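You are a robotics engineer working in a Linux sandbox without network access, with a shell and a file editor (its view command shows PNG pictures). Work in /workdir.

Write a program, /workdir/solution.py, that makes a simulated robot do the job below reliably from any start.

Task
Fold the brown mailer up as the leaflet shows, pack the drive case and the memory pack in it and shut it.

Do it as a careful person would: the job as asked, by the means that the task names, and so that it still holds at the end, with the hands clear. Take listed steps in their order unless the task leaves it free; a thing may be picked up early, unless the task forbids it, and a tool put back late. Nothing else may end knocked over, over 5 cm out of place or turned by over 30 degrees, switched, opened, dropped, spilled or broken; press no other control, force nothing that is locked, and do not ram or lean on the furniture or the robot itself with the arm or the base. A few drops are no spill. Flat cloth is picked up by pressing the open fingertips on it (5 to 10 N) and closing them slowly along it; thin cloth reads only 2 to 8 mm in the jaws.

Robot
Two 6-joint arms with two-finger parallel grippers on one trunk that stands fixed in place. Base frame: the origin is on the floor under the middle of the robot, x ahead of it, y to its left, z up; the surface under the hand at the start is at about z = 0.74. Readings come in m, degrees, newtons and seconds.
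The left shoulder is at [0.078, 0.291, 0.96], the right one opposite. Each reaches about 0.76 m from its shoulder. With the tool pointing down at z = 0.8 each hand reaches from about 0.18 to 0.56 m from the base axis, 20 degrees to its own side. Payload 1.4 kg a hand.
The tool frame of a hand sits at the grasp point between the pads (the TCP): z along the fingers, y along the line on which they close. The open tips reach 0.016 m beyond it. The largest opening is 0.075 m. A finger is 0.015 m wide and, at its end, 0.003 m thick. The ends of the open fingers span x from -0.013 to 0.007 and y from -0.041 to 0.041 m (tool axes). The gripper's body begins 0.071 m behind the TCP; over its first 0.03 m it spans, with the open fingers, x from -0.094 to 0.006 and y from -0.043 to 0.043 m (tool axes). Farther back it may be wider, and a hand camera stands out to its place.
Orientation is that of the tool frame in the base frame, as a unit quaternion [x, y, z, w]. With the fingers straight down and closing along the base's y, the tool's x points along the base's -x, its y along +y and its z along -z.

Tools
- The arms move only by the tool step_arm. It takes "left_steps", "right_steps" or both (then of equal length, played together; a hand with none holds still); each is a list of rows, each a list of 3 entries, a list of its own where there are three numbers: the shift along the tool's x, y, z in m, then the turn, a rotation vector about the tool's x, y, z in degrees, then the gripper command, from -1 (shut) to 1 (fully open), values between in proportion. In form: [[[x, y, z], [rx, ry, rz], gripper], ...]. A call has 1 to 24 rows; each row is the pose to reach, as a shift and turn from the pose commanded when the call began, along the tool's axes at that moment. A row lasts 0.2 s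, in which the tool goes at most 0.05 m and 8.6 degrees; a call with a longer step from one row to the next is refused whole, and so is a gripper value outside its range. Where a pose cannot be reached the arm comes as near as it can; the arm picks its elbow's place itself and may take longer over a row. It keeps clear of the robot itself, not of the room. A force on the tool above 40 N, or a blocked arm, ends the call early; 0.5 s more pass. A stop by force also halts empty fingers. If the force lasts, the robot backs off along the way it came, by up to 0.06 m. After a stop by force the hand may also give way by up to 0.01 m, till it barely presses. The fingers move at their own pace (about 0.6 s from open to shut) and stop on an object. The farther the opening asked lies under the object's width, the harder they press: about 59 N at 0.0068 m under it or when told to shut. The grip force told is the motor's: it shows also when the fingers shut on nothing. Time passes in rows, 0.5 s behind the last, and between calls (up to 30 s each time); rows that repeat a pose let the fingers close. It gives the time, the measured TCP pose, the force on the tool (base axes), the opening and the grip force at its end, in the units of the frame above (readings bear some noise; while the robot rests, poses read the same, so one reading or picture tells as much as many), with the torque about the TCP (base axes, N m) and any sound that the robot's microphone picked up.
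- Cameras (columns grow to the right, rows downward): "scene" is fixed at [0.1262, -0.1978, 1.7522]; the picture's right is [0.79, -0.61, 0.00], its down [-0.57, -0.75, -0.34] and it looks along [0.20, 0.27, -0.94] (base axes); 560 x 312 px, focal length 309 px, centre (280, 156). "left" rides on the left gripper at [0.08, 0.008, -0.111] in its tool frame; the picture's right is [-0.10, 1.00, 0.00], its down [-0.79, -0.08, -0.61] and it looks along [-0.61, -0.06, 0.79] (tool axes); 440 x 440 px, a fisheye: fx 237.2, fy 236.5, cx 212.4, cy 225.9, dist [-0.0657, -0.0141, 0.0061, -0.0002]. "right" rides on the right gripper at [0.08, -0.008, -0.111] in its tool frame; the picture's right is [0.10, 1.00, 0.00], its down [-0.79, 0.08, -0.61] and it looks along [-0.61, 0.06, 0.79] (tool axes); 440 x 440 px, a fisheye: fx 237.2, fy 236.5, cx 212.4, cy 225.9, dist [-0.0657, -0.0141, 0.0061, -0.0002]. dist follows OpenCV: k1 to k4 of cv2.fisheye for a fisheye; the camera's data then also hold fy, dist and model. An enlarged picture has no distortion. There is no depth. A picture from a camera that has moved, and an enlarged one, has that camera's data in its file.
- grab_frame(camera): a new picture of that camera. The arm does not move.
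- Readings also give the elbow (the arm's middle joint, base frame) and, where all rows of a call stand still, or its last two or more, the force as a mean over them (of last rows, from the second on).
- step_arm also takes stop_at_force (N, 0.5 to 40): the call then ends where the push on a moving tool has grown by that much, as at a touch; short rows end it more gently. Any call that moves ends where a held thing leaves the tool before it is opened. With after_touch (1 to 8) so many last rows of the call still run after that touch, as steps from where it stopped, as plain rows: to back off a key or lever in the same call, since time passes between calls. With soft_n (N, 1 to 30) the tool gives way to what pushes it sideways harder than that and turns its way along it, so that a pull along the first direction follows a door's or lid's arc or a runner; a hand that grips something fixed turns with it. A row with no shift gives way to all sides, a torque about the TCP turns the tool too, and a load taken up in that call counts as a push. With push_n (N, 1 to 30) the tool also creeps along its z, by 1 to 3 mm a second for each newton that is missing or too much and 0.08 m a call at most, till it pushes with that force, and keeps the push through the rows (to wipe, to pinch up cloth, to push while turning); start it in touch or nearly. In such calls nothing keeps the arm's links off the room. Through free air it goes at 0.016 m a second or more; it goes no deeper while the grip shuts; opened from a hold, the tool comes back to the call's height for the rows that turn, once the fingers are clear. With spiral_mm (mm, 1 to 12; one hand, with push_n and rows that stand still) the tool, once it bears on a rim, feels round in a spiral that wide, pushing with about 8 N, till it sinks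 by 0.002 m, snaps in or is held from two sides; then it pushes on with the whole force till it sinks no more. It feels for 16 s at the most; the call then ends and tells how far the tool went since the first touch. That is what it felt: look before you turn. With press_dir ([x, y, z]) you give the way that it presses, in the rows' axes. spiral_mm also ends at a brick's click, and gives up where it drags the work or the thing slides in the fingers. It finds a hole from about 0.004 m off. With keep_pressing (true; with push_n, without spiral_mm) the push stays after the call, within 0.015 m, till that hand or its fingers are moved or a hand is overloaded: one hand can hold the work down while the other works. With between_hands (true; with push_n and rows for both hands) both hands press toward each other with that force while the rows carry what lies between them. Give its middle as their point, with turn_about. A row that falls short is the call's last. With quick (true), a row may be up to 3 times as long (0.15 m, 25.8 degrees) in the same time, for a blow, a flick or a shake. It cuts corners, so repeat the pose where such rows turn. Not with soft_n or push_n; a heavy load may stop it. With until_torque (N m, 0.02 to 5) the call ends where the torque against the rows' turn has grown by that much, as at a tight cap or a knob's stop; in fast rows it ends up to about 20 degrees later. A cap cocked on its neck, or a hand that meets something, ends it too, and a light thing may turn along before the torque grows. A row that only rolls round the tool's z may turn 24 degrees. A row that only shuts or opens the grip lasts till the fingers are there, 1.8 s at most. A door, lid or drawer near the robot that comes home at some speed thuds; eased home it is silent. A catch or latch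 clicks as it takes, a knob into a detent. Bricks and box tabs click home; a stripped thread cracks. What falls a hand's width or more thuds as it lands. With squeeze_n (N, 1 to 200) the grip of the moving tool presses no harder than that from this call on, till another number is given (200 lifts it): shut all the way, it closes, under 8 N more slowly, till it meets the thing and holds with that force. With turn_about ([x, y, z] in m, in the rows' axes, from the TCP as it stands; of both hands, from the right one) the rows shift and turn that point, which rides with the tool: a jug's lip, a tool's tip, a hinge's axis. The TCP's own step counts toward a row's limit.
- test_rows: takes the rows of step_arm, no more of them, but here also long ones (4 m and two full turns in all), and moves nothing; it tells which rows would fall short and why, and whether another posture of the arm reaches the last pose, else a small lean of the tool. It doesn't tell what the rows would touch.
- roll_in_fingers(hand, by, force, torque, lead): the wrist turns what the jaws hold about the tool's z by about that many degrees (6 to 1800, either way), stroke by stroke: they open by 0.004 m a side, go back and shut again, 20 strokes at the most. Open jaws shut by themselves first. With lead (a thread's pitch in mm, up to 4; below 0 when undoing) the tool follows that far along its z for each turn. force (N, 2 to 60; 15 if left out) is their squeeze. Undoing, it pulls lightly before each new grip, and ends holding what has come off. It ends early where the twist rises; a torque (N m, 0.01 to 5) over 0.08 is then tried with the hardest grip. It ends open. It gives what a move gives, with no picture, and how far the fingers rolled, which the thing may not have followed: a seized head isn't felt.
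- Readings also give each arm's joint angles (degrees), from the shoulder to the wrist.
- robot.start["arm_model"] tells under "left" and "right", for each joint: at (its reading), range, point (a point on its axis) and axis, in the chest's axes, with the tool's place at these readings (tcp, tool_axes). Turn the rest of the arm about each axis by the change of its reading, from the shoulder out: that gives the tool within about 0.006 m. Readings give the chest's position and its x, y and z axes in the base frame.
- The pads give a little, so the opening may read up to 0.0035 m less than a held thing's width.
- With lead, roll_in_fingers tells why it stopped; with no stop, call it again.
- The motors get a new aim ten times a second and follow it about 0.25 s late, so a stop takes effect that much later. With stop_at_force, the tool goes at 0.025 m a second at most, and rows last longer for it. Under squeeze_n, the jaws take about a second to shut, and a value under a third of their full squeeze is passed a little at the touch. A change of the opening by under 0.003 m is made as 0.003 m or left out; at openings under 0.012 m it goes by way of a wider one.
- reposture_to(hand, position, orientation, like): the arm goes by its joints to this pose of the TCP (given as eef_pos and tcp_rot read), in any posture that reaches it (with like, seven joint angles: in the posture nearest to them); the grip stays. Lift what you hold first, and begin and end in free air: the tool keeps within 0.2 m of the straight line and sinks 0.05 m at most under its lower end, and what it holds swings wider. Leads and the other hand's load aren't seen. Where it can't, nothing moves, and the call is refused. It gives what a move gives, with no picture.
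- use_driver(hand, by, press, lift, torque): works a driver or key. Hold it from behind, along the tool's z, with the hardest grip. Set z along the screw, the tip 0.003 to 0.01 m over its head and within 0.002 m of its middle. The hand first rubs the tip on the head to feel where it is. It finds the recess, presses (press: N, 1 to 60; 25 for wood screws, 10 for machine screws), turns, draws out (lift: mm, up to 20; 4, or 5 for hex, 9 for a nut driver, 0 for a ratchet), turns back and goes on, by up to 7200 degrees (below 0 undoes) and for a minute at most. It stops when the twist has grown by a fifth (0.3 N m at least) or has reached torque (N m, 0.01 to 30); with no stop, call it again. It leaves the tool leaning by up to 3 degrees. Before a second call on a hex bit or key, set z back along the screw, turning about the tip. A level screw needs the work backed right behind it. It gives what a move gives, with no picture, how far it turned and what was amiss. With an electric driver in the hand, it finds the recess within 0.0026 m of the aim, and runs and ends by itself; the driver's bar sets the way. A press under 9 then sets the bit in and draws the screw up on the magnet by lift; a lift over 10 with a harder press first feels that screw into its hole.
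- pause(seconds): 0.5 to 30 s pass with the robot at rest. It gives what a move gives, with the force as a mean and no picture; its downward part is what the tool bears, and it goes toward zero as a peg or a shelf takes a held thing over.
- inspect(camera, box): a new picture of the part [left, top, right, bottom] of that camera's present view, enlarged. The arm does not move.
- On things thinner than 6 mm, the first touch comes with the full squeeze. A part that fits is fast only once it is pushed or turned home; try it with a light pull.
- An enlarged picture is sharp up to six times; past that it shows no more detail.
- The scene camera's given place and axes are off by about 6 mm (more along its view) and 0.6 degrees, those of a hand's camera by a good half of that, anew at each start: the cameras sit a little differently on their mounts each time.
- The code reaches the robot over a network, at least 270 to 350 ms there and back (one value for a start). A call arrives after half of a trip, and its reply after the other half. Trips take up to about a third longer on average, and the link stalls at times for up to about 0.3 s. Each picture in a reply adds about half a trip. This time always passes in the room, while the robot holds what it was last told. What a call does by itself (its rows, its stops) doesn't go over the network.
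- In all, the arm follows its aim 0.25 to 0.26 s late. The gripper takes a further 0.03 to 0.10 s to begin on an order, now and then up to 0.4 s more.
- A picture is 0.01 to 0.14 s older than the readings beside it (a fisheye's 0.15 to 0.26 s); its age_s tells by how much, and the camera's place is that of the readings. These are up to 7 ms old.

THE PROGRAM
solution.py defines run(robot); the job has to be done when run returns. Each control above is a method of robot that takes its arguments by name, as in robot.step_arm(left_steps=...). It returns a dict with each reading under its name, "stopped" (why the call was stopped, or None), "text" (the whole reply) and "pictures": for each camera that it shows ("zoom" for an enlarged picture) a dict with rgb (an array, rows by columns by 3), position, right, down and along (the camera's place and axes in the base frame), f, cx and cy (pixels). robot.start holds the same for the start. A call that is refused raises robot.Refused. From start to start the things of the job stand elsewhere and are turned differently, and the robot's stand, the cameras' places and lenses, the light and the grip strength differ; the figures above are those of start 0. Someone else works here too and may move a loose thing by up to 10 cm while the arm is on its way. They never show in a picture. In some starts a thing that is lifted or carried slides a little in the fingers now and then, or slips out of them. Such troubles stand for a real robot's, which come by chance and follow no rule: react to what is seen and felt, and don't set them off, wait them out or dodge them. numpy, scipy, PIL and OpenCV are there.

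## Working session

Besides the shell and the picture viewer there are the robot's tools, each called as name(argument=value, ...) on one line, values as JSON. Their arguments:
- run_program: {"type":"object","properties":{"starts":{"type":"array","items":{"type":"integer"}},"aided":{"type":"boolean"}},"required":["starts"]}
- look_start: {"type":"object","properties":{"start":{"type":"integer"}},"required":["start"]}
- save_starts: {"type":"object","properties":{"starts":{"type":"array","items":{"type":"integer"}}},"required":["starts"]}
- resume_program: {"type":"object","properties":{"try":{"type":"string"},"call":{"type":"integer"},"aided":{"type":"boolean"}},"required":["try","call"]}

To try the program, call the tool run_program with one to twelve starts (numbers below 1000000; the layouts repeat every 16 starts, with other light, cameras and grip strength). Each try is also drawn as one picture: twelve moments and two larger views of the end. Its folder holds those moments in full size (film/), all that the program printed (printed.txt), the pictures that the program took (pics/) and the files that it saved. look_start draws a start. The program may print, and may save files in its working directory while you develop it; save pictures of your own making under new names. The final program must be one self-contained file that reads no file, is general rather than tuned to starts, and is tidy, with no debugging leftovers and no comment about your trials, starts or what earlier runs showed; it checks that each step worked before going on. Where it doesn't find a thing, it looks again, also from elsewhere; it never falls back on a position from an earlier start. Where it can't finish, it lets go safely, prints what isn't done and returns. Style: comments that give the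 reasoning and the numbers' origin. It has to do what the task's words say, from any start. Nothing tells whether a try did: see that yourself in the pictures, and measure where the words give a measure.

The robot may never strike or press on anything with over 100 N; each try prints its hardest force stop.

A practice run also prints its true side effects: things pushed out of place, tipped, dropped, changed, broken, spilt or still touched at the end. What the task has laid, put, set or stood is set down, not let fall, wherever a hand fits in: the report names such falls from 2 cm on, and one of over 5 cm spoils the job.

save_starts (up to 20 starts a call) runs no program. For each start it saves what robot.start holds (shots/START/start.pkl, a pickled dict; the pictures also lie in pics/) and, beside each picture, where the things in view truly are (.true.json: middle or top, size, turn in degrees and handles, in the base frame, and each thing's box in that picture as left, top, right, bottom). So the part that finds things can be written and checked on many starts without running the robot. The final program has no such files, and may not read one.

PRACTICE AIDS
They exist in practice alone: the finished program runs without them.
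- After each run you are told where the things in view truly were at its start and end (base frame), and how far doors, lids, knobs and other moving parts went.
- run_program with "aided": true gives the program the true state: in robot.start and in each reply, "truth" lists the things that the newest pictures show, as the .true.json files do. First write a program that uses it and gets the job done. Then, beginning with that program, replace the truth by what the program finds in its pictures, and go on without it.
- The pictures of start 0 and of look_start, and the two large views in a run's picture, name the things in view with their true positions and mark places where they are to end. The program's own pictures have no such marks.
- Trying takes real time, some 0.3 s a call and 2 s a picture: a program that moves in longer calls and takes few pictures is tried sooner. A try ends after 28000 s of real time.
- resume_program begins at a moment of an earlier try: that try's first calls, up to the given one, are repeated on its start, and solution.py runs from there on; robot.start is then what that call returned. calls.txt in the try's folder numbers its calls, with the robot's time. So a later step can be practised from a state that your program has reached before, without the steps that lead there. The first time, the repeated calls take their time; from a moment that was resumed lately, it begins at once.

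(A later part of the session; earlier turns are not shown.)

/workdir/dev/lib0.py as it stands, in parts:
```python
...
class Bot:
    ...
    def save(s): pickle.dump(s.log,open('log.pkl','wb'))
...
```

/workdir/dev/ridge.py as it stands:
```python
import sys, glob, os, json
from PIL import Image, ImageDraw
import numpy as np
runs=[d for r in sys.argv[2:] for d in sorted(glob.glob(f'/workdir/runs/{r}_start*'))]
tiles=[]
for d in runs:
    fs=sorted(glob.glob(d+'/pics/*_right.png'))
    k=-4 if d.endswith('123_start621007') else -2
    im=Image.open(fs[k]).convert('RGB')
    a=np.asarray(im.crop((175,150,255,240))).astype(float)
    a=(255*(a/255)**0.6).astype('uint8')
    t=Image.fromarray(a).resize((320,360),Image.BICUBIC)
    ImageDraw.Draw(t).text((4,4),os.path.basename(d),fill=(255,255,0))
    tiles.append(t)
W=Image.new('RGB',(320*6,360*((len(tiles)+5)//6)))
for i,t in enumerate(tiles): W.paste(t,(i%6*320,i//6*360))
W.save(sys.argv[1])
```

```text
truly, at the start (base frame, m): brown mailer middle [0.401, -0.096, 0.741], turned -101.0 degrees; drive case middle [0.413, 0.238, 0.748], turned 92.0 degrees; brown mailer inside top [0.405, -0.097, 0.743], turned -101.0 degrees; memory pack middle [0.429, -0.375, 0.748], turned -172.0 degrees; brown mailer left front ear middle [0.34, 0.031, 0.741], turned to -0.0 degrees (shut 90.0, open 0.0); brown mailer front wall middle [0.318, -0.081, 0.741], turned to 0.0 degrees (shut 90.0, open 0.0); brown mailer left outer wall middle [0.424, 0.026, 0.741], turned to -0.0 degrees (shut 90.0, open 0.0); brown mailer left wall top middle [0.43, 0.059, 0.741], turned to 0.0 degrees (shut 90.0, open 0.0); brown mailer left inner wall middle [0.436, 0.092, 0.741], turned to 0.0 degrees (shut 90.0, open 0.0); brown mailer left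 back ear middle [0.504, 0.0, 0.741], turned to 0.0 degrees (shut 90.0, open 0.0); brown mailer right front ear middle [0.298, -0.193, 0.741], turned to -0.0 degrees (shut 90.0, open 0.0); brown mailer back wall middle [0.484, -0.112, 0.741], turned to -0.0 degrees (shut 90.0, open 0.0); brown mailer right outer wall middle [0.378, -0.218, 0.741], turned to -0.0 degrees (shut 90.0, open 0.0); brown mailer right inner wall middle [0.366, -0.284, 0.741], turned to 0.0 degrees (shut 90.0, open 0.0); brown mailer right wall top middle [0.372, -0.251, 0.741], turned to 0.0 degrees (shut 90.0, open 0.0); brown mailer left lid wing middle [0.585, -0.025, 0.741], turned to 0.0 degrees (shut 90.0, open 0.0)
truly, at the end (base frame, m): brown mailer right wall top middle [0.424, -0.09, 0.802], turned to 91.0 degrees (shut 90.0, open 0.0); brown mailer right outer wall middle [0.424, -0.094, 0.772], turned to 89.6 degrees (shut 90.0, open 0.0); brown mailer right lid wing middle [0.425, -0.082, 0.778], turned to 90.8 degrees (shut 90.0, open 0.0); brown mailer left wall top middle [0.424, 0.09, 0.802], turned to 93.6 degrees (shut 90.0, open 0.0); brown mailer left outer wall middle [0.424, 0.093, 0.772], turned to 89.6 degrees (shut 90.0, open 0.0); brown mailer left inner wall middle [0.424, 0.086, 0.772], turned to 85.7 degrees (shut 90.0, open 0.0); brown mailer left lid wing middle [0.425, 0.082, 0.778], turned to 89.0 degrees (shut 90.0, open 0.0); brown mailer lid middle [0.424, 0.0, 0.8], turned to 91.3 degrees (shut 90.0, open 0.0); brown mailer back wall middle [0.477, 0.0, 0.772], turned to 91.2 degrees (shut 90.0, open 0.0); brown mailer tuck flap middle [0.372, 0.0, 0.771], turned to 88.3 degrees (shut 90.0, open 0.0); brown mailer front wall middle [0.369, 0.0,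 0.772], turned to 89.2 degrees (shut 90.0, open 0.0); mailer leaflet middle [0.797, -0.062, 0.873], turned -91.0 degrees
truly, parts that move: brown mailer left front ear turns from 90 (shut) to 0 (open) degrees: -0 at the start, -18.9 to 140.8 on the way, 89.5 at the end; brown mailer front wall turns from 90 (shut) to 0 (open) degrees: 0 at the start, 0 to 143.1 on the way, 89.2 at the end; brown mailer left outer wall turns from 90 (shut) to 0 (open) degrees: -0 at the start, -0.1 to 90.4 on the way, 89.6 at the end; brown mailer left wall top turns from 90 (shut) to 0 (open) degrees: 0 at the start, 0 to 95.4 on the way, 93.6 at the end; brown mailer left inner wall turns from 90 (shut) to 0 (open) degrees: 0 at the start, 0 to 108.3 on the way, 85.7 at the end; brown mailer left back ear turns from 90 (shut) to 0 (open) degrees: 0 at the start, -22.9 to 139.5 on the way, 89.5 at the end; brown mailer right front ear turns from 90 (shut) to 0 (open) degrees: -0 at the start, -18.9 to 141.3 on the way, 89.5 at the end; brown mailer back wall turns from 90 (shut) to 0 (open) degrees: -0 at the start, -0.1 to 146 on the way, 91.2 at the end
The mailer is folded, packed and shut.

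start 863016: the program ran to its end; ended at 964 s after 466 calls; force stops 0; side effects: none; picture: runs/126_start863016/film.png
truly, at the start (base frame, m): brown mailer middle [0.458, -0.07, 0.741], turned -81.0 degrees; drive case middle [0.533, 0.308, 0.748], turned 57.0 degrees; brown mailer inside top [0.462, -0.069, 0.743], turned -81.0 degrees; memory pack middle [0.542, -0.396, 0.748], turned 146.0 degrees; brown mailer left front ear middle [0.358, 0.029, 0.741], turned to -0.0 degrees (shut 90.0, open 0.0); brown mailer left inner wall middle [0.427, 0.119, 0.741], turned to 0.0 degrees (shut 90.0, open 0.0); brown mailer left wall top middle [0.433, 0.086, 0.741], turned to 0.0 degrees (shut 90.0, open 0.0); brown mailer left outer wall middle [0.438, 0.052, 0.741], turned to -0.0 degrees (shut 90.0, open 0.0); brown mailer front wall middle [0.375, -0.083, 0.741], turned to 0.0 degrees (shut 90.0, open 0.0); brown mailer left back ear middle [0.522, 0.056, 0.741], turned to 0.0 degrees (shut 90.0, open 0.0); brown mailer back wall middle [0.542, -0.056, 0.741], turned to -0.0 degrees (shut 90.0, open 0.0); brown mailer left lid wing middle [0.607, 0.06, 0.741], turned to 0.0 degrees (shut 90.0, open 0.0); brown mailer right front ear middle [0.394, -0.196, 0.741], turned to -0.0 degrees (shut 90.0, open 0.0); brown mailer right outer wall middle [0.478, -0.192, 0.741], turned to -0.0 degrees (shut 90.0, open 0.0); brown mailer lid middle [0.623, -0.043, 0.741], turned to -0.0 degrees (shut 90.0, open 0.0); brown mailer right inner wall middle [0.489, -0.258, 0.741], turned to 0.0 degrees (shut 90.0, open 0.0)
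truly, at the end (base frame, m): brown mailer middle [0.419, 0.005, 0.741], turned -87.0 degrees; brown mailer right wall top middle [0.424, -0.085, 0.802], turned to 92.2 degrees (shut 90.0, open 0.0); brown mailer right outer wall middle [0.424, -0.088, 0.772], turned to 89.6 degrees (shut 90.0, open 0.0); brown mailer right inner wall middle [0.424, -0.081, 0.772], turned to 87.2 degrees (shut 90.0, open 0.0); brown mailer right lid wing middle [0.424, -0.076, 0.778], turned to 91.2 degrees (shut 90.0, open 0.0); brown mailer left wall top middle [0.415, 0.095, 0.802], turned to 92.7 degrees (shut 90.0, open 0.0); brown mailer left outer wall middle [0.414, 0.098, 0.772], turned to 89.6 degrees (shut 90.0, open 0.0); brown mailer left inner wall middle [0.415, 0.091, 0.772], turned to 86.6 degrees (shut 90.0, open 0.0); brown mailer left lid wing middle [0.416, 0.087, 0.778], turned to 89.0 degrees (shut 90.0, open 0.0); brown mailer lid middle [0.42, 0.005, 0.8], turned to 91.2 degrees (shut 90.0, open 0.0); brown mailer back wall middle [0.473, 0.008, 0.772], turned to 91.2 degrees (shut 90.0, open 0.0); brown mailer tuck flap middle [0.368, 0.002, 0.771], turned to 88.4 degrees (shut 90.0, open 0.0); brown mailer front wall middle [0.365, 0.002, 0.772], turned to 89.2 degrees (shut 90.0, open 0.0); mailer leaflet middle [0.9, -0.077, 0.873], turned -94.0 degrees
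truly, parts that move: brown mailer left front ear turns from 90 (shut) to 0 (open) degrees: -0 at the start, -25.9 to 141.1 on the way, 89.5 at the end; brown mailer left inner wall turns from 90 (shut) to 0 (open) degrees: 0 at the start, 0 to 111 on the way, 86.6 at the end; brown mailer left wall top turns from 90 (shut) to 0 (open) degrees: 0 at the start, 0 to 97.2 on the way, 92.7 at the end; brown mailer left outer wall turns from 90 (shut) to 0 (open) degrees: -0 at the start, -0.1 to 90.7 on the way, 89.6 at the end; brown mailer front wall turns from 90 (shut) to 0 (open) degrees: 0 at the start, 0 to 145.7 on the way, 89.2 at the end; brown mailer left back ear turns from 90 (shut) to 0 (open) degrees: 0 at the start, -17.8 to 143.5 on the way, 89.5 at the end; brown mailer back wall turns from 90 (shut) to 0 (open) degrees: -0 at the start, -0.1 to 144 on the way, 91.2 at the end; brown mailer left lid wing turns from 90 (shut) to 0 (open) degrees: 0 at the start, 0 to 151.2 on the way, 89 at the end
The mailer is folded, packed and shut.

start 870011: the program ran to its end; ended at 936 s after 470 calls; force stops 0; side effects: none; picture: runs/126_start870011/film.png
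truly, at the start (base frame, m): brown mailer middle [0.366, -0.089, 0.741], turned -58.0 degrees; drive case middle [0.458, 0.315, 0.748], turned 44.0 degrees; brown mailer inside top [0.37, -0.087, 0.743], turned -58.0 degrees; memory pack middle [0.424, -0.356, 0.748], turned -37.0 degrees; brown mailer left inner wall middle [0.265, 0.073, 0.741], turned to 0.0 degrees (shut 90.0, open 0.0); brown mailer left wall top middle [0.283, 0.044, 0.741], turned to 0.0 degrees (shut 90.0, open 0.0); brown mailer left back ear middle [0.377, 0.051, 0.741], turned to 0.0 degrees (shut 90.0, open 0.0); brown mailer left outer wall middle [0.301, 0.016, 0.741], turned to -0.0 degrees (shut 90.0, open 0.0); brown mailer left lid wing middle [0.453, 0.088, 0.741], turned to 0.0 degrees (shut 90.0, open 0.0); brown mailer left front ear middle [0.236, -0.037, 0.741], turned to -0.0 degrees (shut 90.0, open 0.0); brown mailer back wall middle [0.438, -0.045, 0.741], turned to -0.0 degrees (shut 90.0, open 0.0); brown mailer lid middle [0.508, -0.001, 0.741], turned to -0.0 degrees (shut 90.0, open 0.0); brown mailer front wall middle [0.295, -0.134, 0.741], turned to 0.0 degrees (shut 90.0, open 0.0); brown mailer tuck flap middle [0.575, 0.041, 0.741], turned to -0.0 degrees (shut 90.0, open 0.0); brown mailer right back ear middle [0.497, -0.142, 0.741], turned to 0.0 degrees (shut 90.0, open 0.0); brown mailer right lid wing middle [0.564, -0.089, 0.741], turned to 0.0 degrees (shut 90.0, open 0.0)
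truly, at the end (base frame, m): brown mailer right wall top middle [0.428, -0.095, 0.802], turned to 91.9 degrees (shut 90.0, open 0.0); brown mailer right outer wall middle [0.428, -0.099, 0.772], turned to 89.6 degrees (shut 90.0, open 0.0); brown mailer right lid wing middle [0.429, -0.087, 0.778], turned to 90.5 degrees (shut 90.0, open 0.0); brown mailer right inner wall middle [0.428, -0.091, 0.772], turned to 87.5 degrees (shut 90.0, open 0.0); brown mailer left wall top middle [0.423, 0.085, 0.802], turned to 93.6 degrees (shut 90.0, open 0.0); brown mailer left outer wall middle [0.423, 0.088, 0.772], turned to 89.6 degrees (shut 90.0, open 0.0); brown mailer left inner wall middle [0.423, 0.081, 0.772], turned to 85.7 degrees (shut 90.0, open 0.0); brown mailer left lid wing middle [0.424, 0.077, 0.778], turned to 90.2 degrees (shut 90.0, open 0.0); brown mailer lid middle [0.426, -0.005, 0.8], turned to 91.3 degrees (shut 90.0, open 0.0); brown mailer back wall middle [0.479, -0.004, 0.772], turned to 91.2 degrees (shut 90.0, open 0.0); brown mailer tuck flap middle [0.374, -0.007, 0.771], turned to 88.3 degrees (shut 90.0, open 0.0); brown mailer front wall middle [0.371, -0.007, 0.772], turned to 89.2 degrees (shut 90.0, open 0.0); mailer leaflet middle [0.792, 0.071, 0.873], turned -85.0 degrees
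truly, parts that move: brown mailer left inner wall turns from 90 (shut) to 0 (open) degrees: 0 at the start, 0 to 108.5 on the way, 85.7 at the end; brown mailer left wall top turns from 90 (shut) to 0 (open) degrees: 0 at the start, 0 to 96.9 on the way, 93.6 at the end; brown mailer left back ear turns from 90 (shut) to 0 (open) degrees: 0 at the start, -24.9 to 139.4 on the way, 89.5 at the end; brown mailer left outer wall turns from 90 (shut) to 0 (open) degrees: -0 at the start, -0.1 to 90.4 on the way, 89.6 at the end; brown mailer left lid wing turns from 90 (shut) to 0 (open) degrees: 0 at the start, 0 to 152.1 on the way, 90.2 at the end; brown mailer left front ear turns from 90 (shut) to 0 (open) degrees: -0 at the start, -23.4 to 141.5 on the way, 89.5 at the end; brown mailer back wall turns from 90 (shut) to 0 (open) degrees: -0 at the start, -0.1 to 146.7 on the way, 91.2 at the end; brown mailer lid turns from 90 (shut) to 0 (open) degrees: -0 at the start, -3.1 to 91.4 on the way, 91.3 at the end
The mailer is folded, packed and shut.

start 877020: the program ran to its end; ended at 973 s after 478 calls; force stops 0; side effects: none; picture: runs/126_start877020/film.png
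truly, at the start (base frame, m): brown mailer middle [0.459, -0.015, 0.741], turned -79.0 degrees; drive case middle [0.561, 0.254, 0.748], turned -173.0 degrees; brown mailer inside top [0.462, -0.014, 0.743], turned -79.0 degrees; memory pack middle [0.519, -0.301, 0.748], turned -61.0 degrees; brown mailer left inner wall middle [0.422, 0.173, 0.741], turned to 0.0 degrees (shut 90.0, open 0.0); brown mailer right inner wall middle [0.495, -0.203, 0.741], turned to 0.0 degrees (shut 90.0, open 0.0); brown mailer left wall top middle [0.429, 0.14, 0.741], turned to 0.0 degrees (shut 90.0, open 0.0); brown mailer right front ear middle [0.398, -0.142, 0.741], turned to -0.0 degrees (shut 90.0, open 0.0); brown mailer right wall top middle [0.488, -0.17, 0.741], turned to 0.0 degrees (shut 90.0, open 0.0)
truly, at the end (base frame, m): brown mailer right wall top middle [0.438, -0.089, 0.802], turned to 91.3 degrees (shut 90.0, open 0.0); brown mailer right outer wall middle [0.438, -0.092, 0.772], turned to 89.5 degrees (shut 90.0, open 0.0); brown mailer right lid wing middle [0.439, -0.081, 0.778], turned to 90.0 degrees (shut 90.0, open 0.0); brown mailer left wall top middle [0.433, 0.091, 0.802], turned to 93.6 degrees (shut 90.0, open 0.0); brown mailer left outer wall middle [0.433, 0.095, 0.772], turned to 89.6 degrees (shut 90.0, open 0.0); brown mailer left inner wall middle [0.434, 0.088, 0.772], turned to 85.7 degrees (shut 90.0, open 0.0); brown mailer lid middle [0.436, 0.001, 0.8], turned to 91.3 degrees (shut 90.0, open 0.0); brown mailer back wall middle [0.489, 0.003, 0.772], turned to 91.2 degrees (shut 90.0, open 0.0); brown mailer tuck flap middle [0.384, 0.0, 0.771], turned to 88.3 degrees (shut 90.0, open 0.0); brown mailer front wall middle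 [0.381, 0.0, 0.772], turned to 89.2 degrees (shut 90.0, open 0.0); mailer leaflet middle [0.886, -0.057, 0.873], turned -90.0 degrees
truly, parts that move: brown mailer left inner wall turns from 90 (shut) to 0 (open) degrees: 0 at the start, 0 to 108.3 on the way, 85.7 at the end; brown mailer right inner wall turns from 90 (shut) to 0 (open) degrees: 0 at the start, 0 to 105.9 on the way, 88 at the end; brown mailer left wall top turns from 90 (shut) to 0 (open) degrees: 0 at the start, 0 to 98.3 on the way, 93.6 at the end; brown mailer right front ear turns from 90 (shut) to 0 (open) degrees: -0 at the start, -24 to 142.3 on the way, 89.5 at the end; brown mailer right wall top turns from 90 (shut) to 0 (open) degrees: 0 at the start, 0 to 99.6 on the way, 91.3 at the end; brown mailer right outer wall turns from 90 (shut) to 0 (open) degrees: -0 at the start, -0 to 90.4 on the way, 89.5 at the end; brown mailer left front ear turns from 90 (shut) to 0 (open) degrees: -0 at the start, -24 to 140.9 on the way, 89.5 at the end; brown mailer left outer wall turns from 90 (shut) to 0 (open) degrees: -0 at the start, -0.1 to 90.4 on the way, 89.6 at the end
The mailer is folded, packed and shut.
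```

```bash
cd /workdir && python3 dev/ridge.py /tmp/a.png 126 && python3 dev/packed.py 126 /tmp/p126.png; cmp solution.py dev/final_125.py && cmp solution.py runs/126_start800009/solution.py && echo same; grep -n -i "open(\|truth\|pickle\|imwrite\|np.save\|np.load\|trial\|earlier run" solution.py; grep -n "print(" solution.py; grep -n -B22 -A4 "is not in the fingers" solution.py | cut -c1-150; sed -n 60,125p runs/125_start700015/calls.txt | tr '\n' ';'; ls runs/125_start700015/pics | grep png | sed -n 20,60p | tr '\n' ' '
```

```text
same
1287:            print(f"Calibrating again: {why}.")
2503:                print(f"Trouble in {words}: {why}.")
2510:                print("Not done: " + ", ".join(words for words, *_ in agenda[i:]) + ".")
2512:        print("The mailer is folded, packed and shut.")
2520:        print(f"Nothing is done: {why}.")
2010-                self.stand_by(side)
2011-                self.search(item)
2012-                continue
2013-            item.place = np.r_[place[:2], was[2] + wrap(place[2] - was[2], 180)]
2014-            if np.abs(item.place - was).max() < 10:
2015-                break
2016-        T = on_table(*item.place) @ grasp
2017-        near, low = shifted(T, 25 * Z), shifted(T, 8 * Z)
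2018-        rig.move({arm: stroke(arm.goal, near, 12) + stroke(near, low, 7)})
2019-        rig.settle(arm)
2020-        rig.move({arm: stroke(low, T, 4)})
2021-        for _ in range(4):      # a light grip shuts slowly
2022-            before = arm.opening
2023-            rig.move({arm: [(T, NO_LOAD, SHUT)] * 5}, squeeze_n=item.squeeze)
2024-            if before - arm.opening < 0.5:
2025-                break
2026-        rig.carrying, item.in_hand = (side, item, T), apply(inv(T), item.points())
2027-        self.holds(side, item)
2028-        rig.move({arm: stroke(T, shifted(T, 18 * Z), 9)})
2029-        return side, grasp
2030-
2031-    def holds(self, side, item):
2032:        require(abs(self.arm[side].opening - item.size[1]) < 4, f"the {item.name} is not in the fingers")
2033-
2034-    def way_with(self, side, item, T):
2035-        """The way to T through free air with the item in hand."""
2036-        self.holds(side, item)
60 112.0 s step_arm;61 114.0 s step_arm;62 115.8 s step_arm;63 117.5 s step_arm;64 121.8 s step_arm;65 122.1 s grab_frame;66 122.8 s grab_frame;67 127.3 s step_arm;68 127.6 s grab_frame;69 130.1 s step_arm;70 131.2 s step_arm;71 132.2 s step_arm;72 133.3 s step_arm;73 134.5 s step_arm;74 138.6 s step_arm;75 140.4 s step_arm;76 141.6 s step_arm;77 145.4 s step_arm;78 147.2 s step_arm;79 150.0 s step_arm;80 152.9 s step_arm;81 156.9 s step_arm;82 159.2 s step_arm;83 164.9 s step_arm;84 168.9 s step_arm;85 169.2 s inspect;86 169.7 s grab_frame;87 170.2 s grab_frame;88 172.4 s step_arm;89 174.3 s step_arm;90 180.0 s step_arm;91 182.3 s step_arm;92 182.6 s inspect;93 183.1 s grab_frame;94 183.5 s grab_frame;95 185.8 s step_arm;96 187.4 s step_arm;97 192.5 s step_arm;98 192.8 s inspect;99 193.3 s grab_frame;100 193.8 s grab_frame;101 195.8 s step_arm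;102 197.6 s step_arm;103 202.0 s step_arm;104 202.3 s inspect;105 202.8 s grab_frame;106 203.3 s grab_frame;107 205.4 s step_arm;108 207.0 s step_arm;109 211.1 s step_arm;110 211.4 s inspect;111 211.9 s grab_frame;112 212.3 s grab_frame;113 215.5 s step_arm;114 219.2 s step_arm;115 219.5 s inspect;116 219.9 s grab_frame;117 220.4 s grab_frame;118 224.1 s step_arm;119 228.9 s step_arm;120 231.8 s step_arm;121 232.1 s inspect;122 232.6 s grab_frame;123 233.1 s grab_frame;124 239.6 s step_arm;125 241.5 s step_arm;044_zoom.png 045_scene.png 049_right.png 050_zoom.png 051_scene.png 053_scene.png 054_scene.png 056_left.png 060_right.png 064_right.png 081_scene.png 082_scene.png 084_right.png 106_zoom.png 107_left.png 108_right.png 114_zoom.png 115_left.png 116_right.png 121_zoom.png 122_left.png 123_right.png 127_zoom.png 128_left.png 130_right.png 134_zoom.png 135_left.png 136_right.png 140_zoom.png 141_left.png 142_right.png 147_zoom.png 148_left.png 149_right.png 160_zoom.png 161_left.png 162_right.png 170_zoom.png 171_left.png 172_right.png 183_zoom.png 
```

View /tmp/a.png

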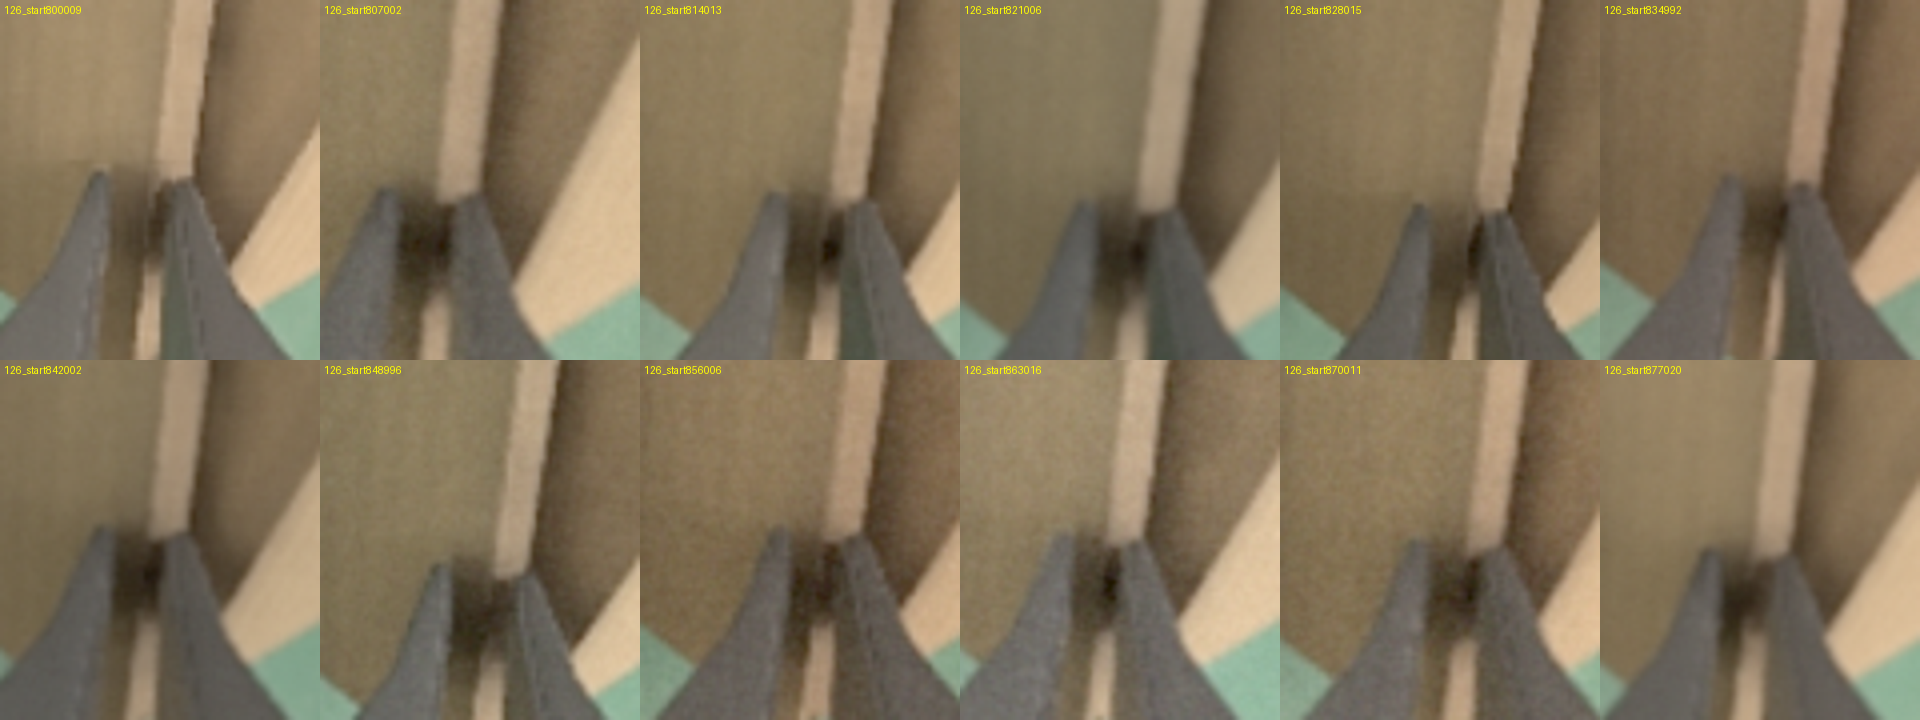

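View /tmp/p126.png

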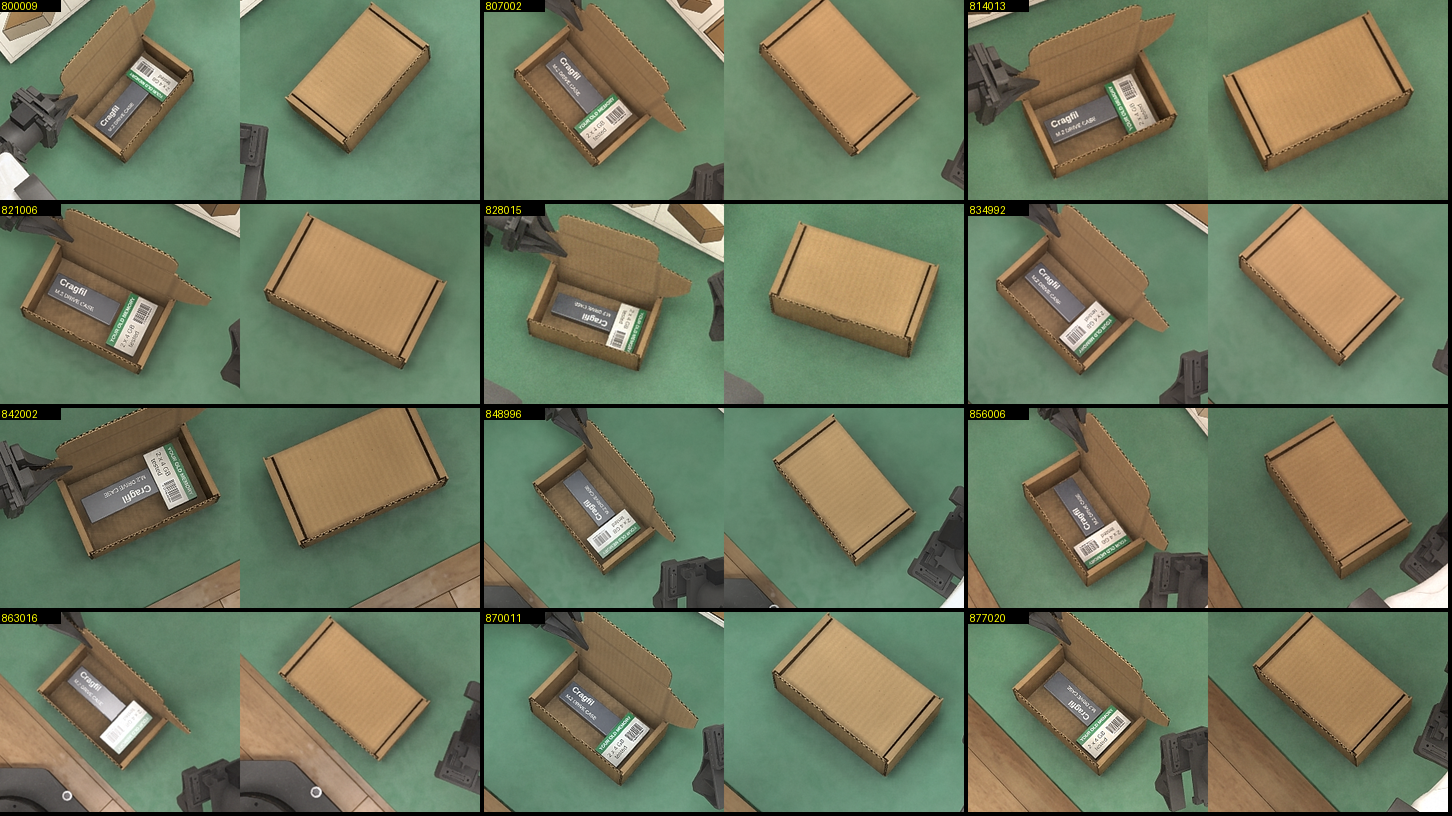

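```bash
cd /workdir && sed -n 33,68p runs/125_start700015/calls.txt | tr '\n' ';'; python3 - <<'EOF'
from PIL import Image, ImageDraw
d='/workdir/runs/125_start700015/pics/'
W=Image.new('RGB',(1680,1030))
for i,n in enumerate(['054_scene','082_scene']):
    im=Image.open(d+n+'.png').convert('RGB').resize((840,468),Image.BICUBIC); ImageDraw.Draw(im).text((4,4),n,fill=(255,255,0)); W.paste(im,(i*840,0))
for i,n in enumerate(['060_right','064_right','084_right']):
    im=Image.open(d+n+'.png').convert('RGB').resize((560,560),Image.BICUBIC); ImageDraw.Draw(im).text((4,4),n,fill=(255,255,0)); W.paste(im,(i*560,470))
W.save('/tmp/a.png')
EOF
```

```text
33 63.8 s step_arm;34 64.2 s grab_frame;35 64.7 s inspect;36 65.2 s grab_frame;37 68.7 s step_arm;38 72.0 s step_arm;39 72.3 s grab_frame;40 72.8 s inspect;41 73.3 s grab_frame;42 76.7 s step_arm;43 77.2 s grab_frame;44 77.8 s grab_frame;45 80.7 s step_arm;46 81.0 s grab_frame;47 83.8 s step_arm;48 86.2 s step_arm;49 86.6 s grab_frame;50 89.6 s step_arm;51 94.1 s step_arm;52 94.4 s grab_frame;53 96.7 s step_arm;54 97.8 s step_arm;55 98.8 s step_arm;56 100.1 s step_arm;57 106.5 s step_arm;58 108.3 s step_arm;59 110.1 s step_arm;60 112.0 s step_arm;61 114.0 s step_arm;62 115.8 s step_arm;63 117.5 s step_arm;64 121.8 s step_arm;65 122.1 s grab_frame;66 122.8 s grab_frame;67 127.3 s step_arm;68 127.6 s grab_frame;
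```

View /tmp/a.png

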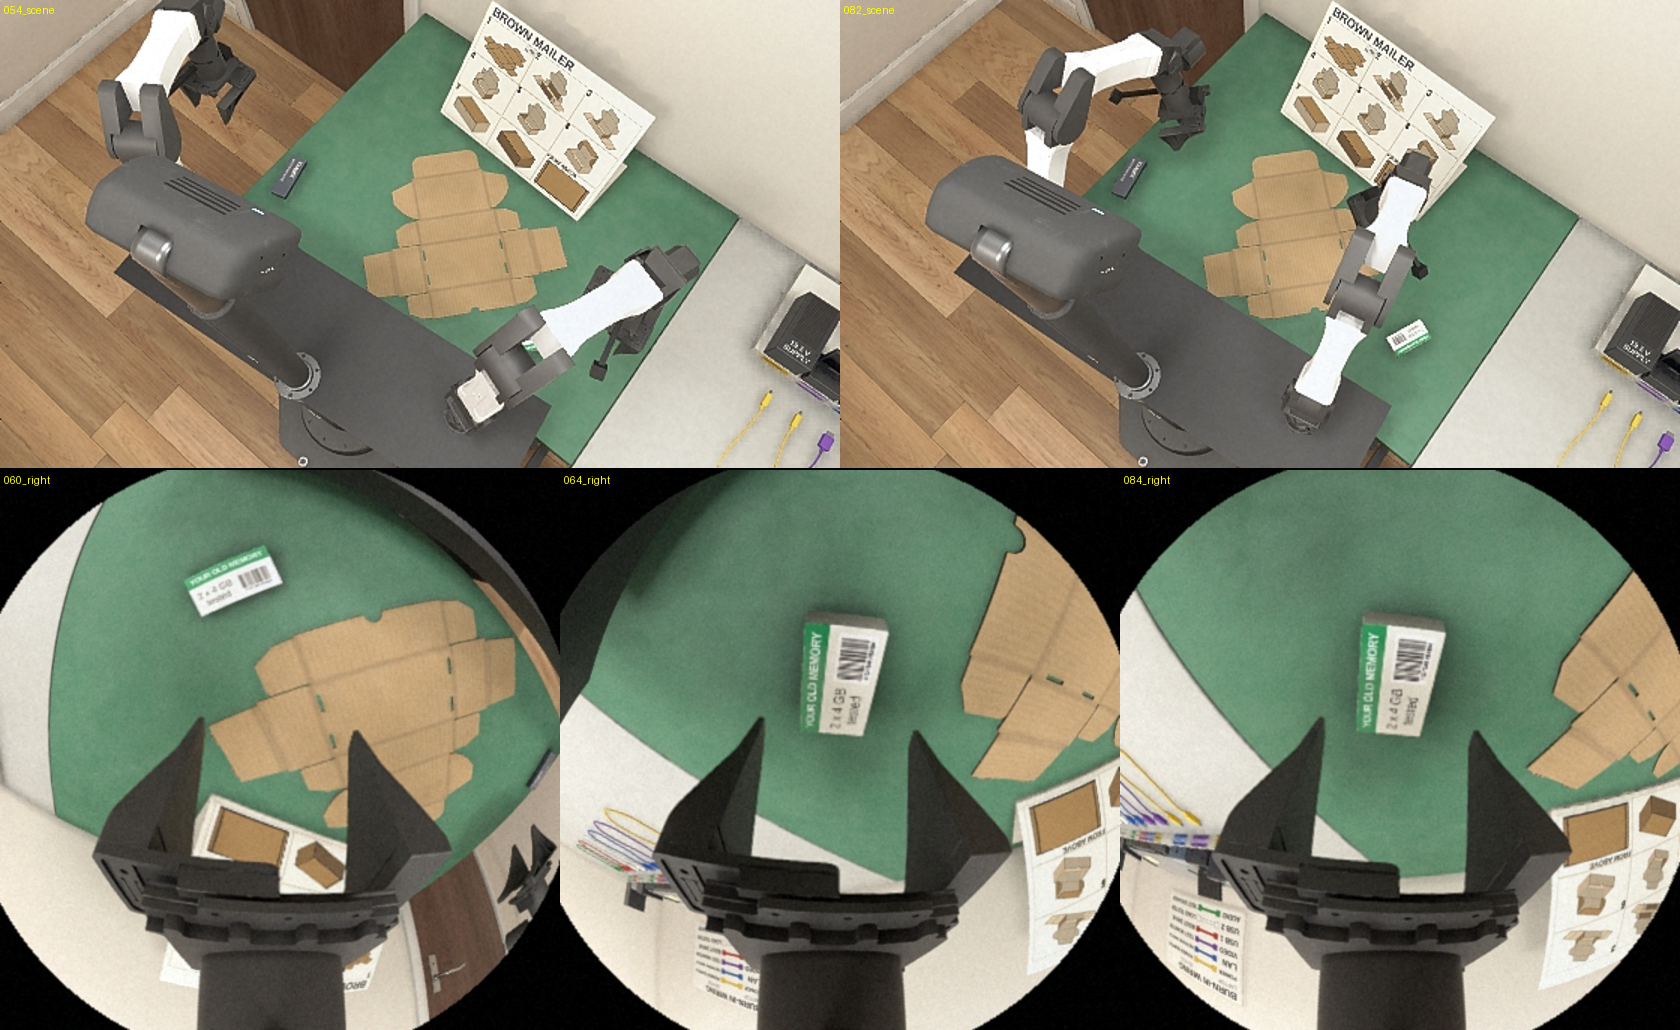

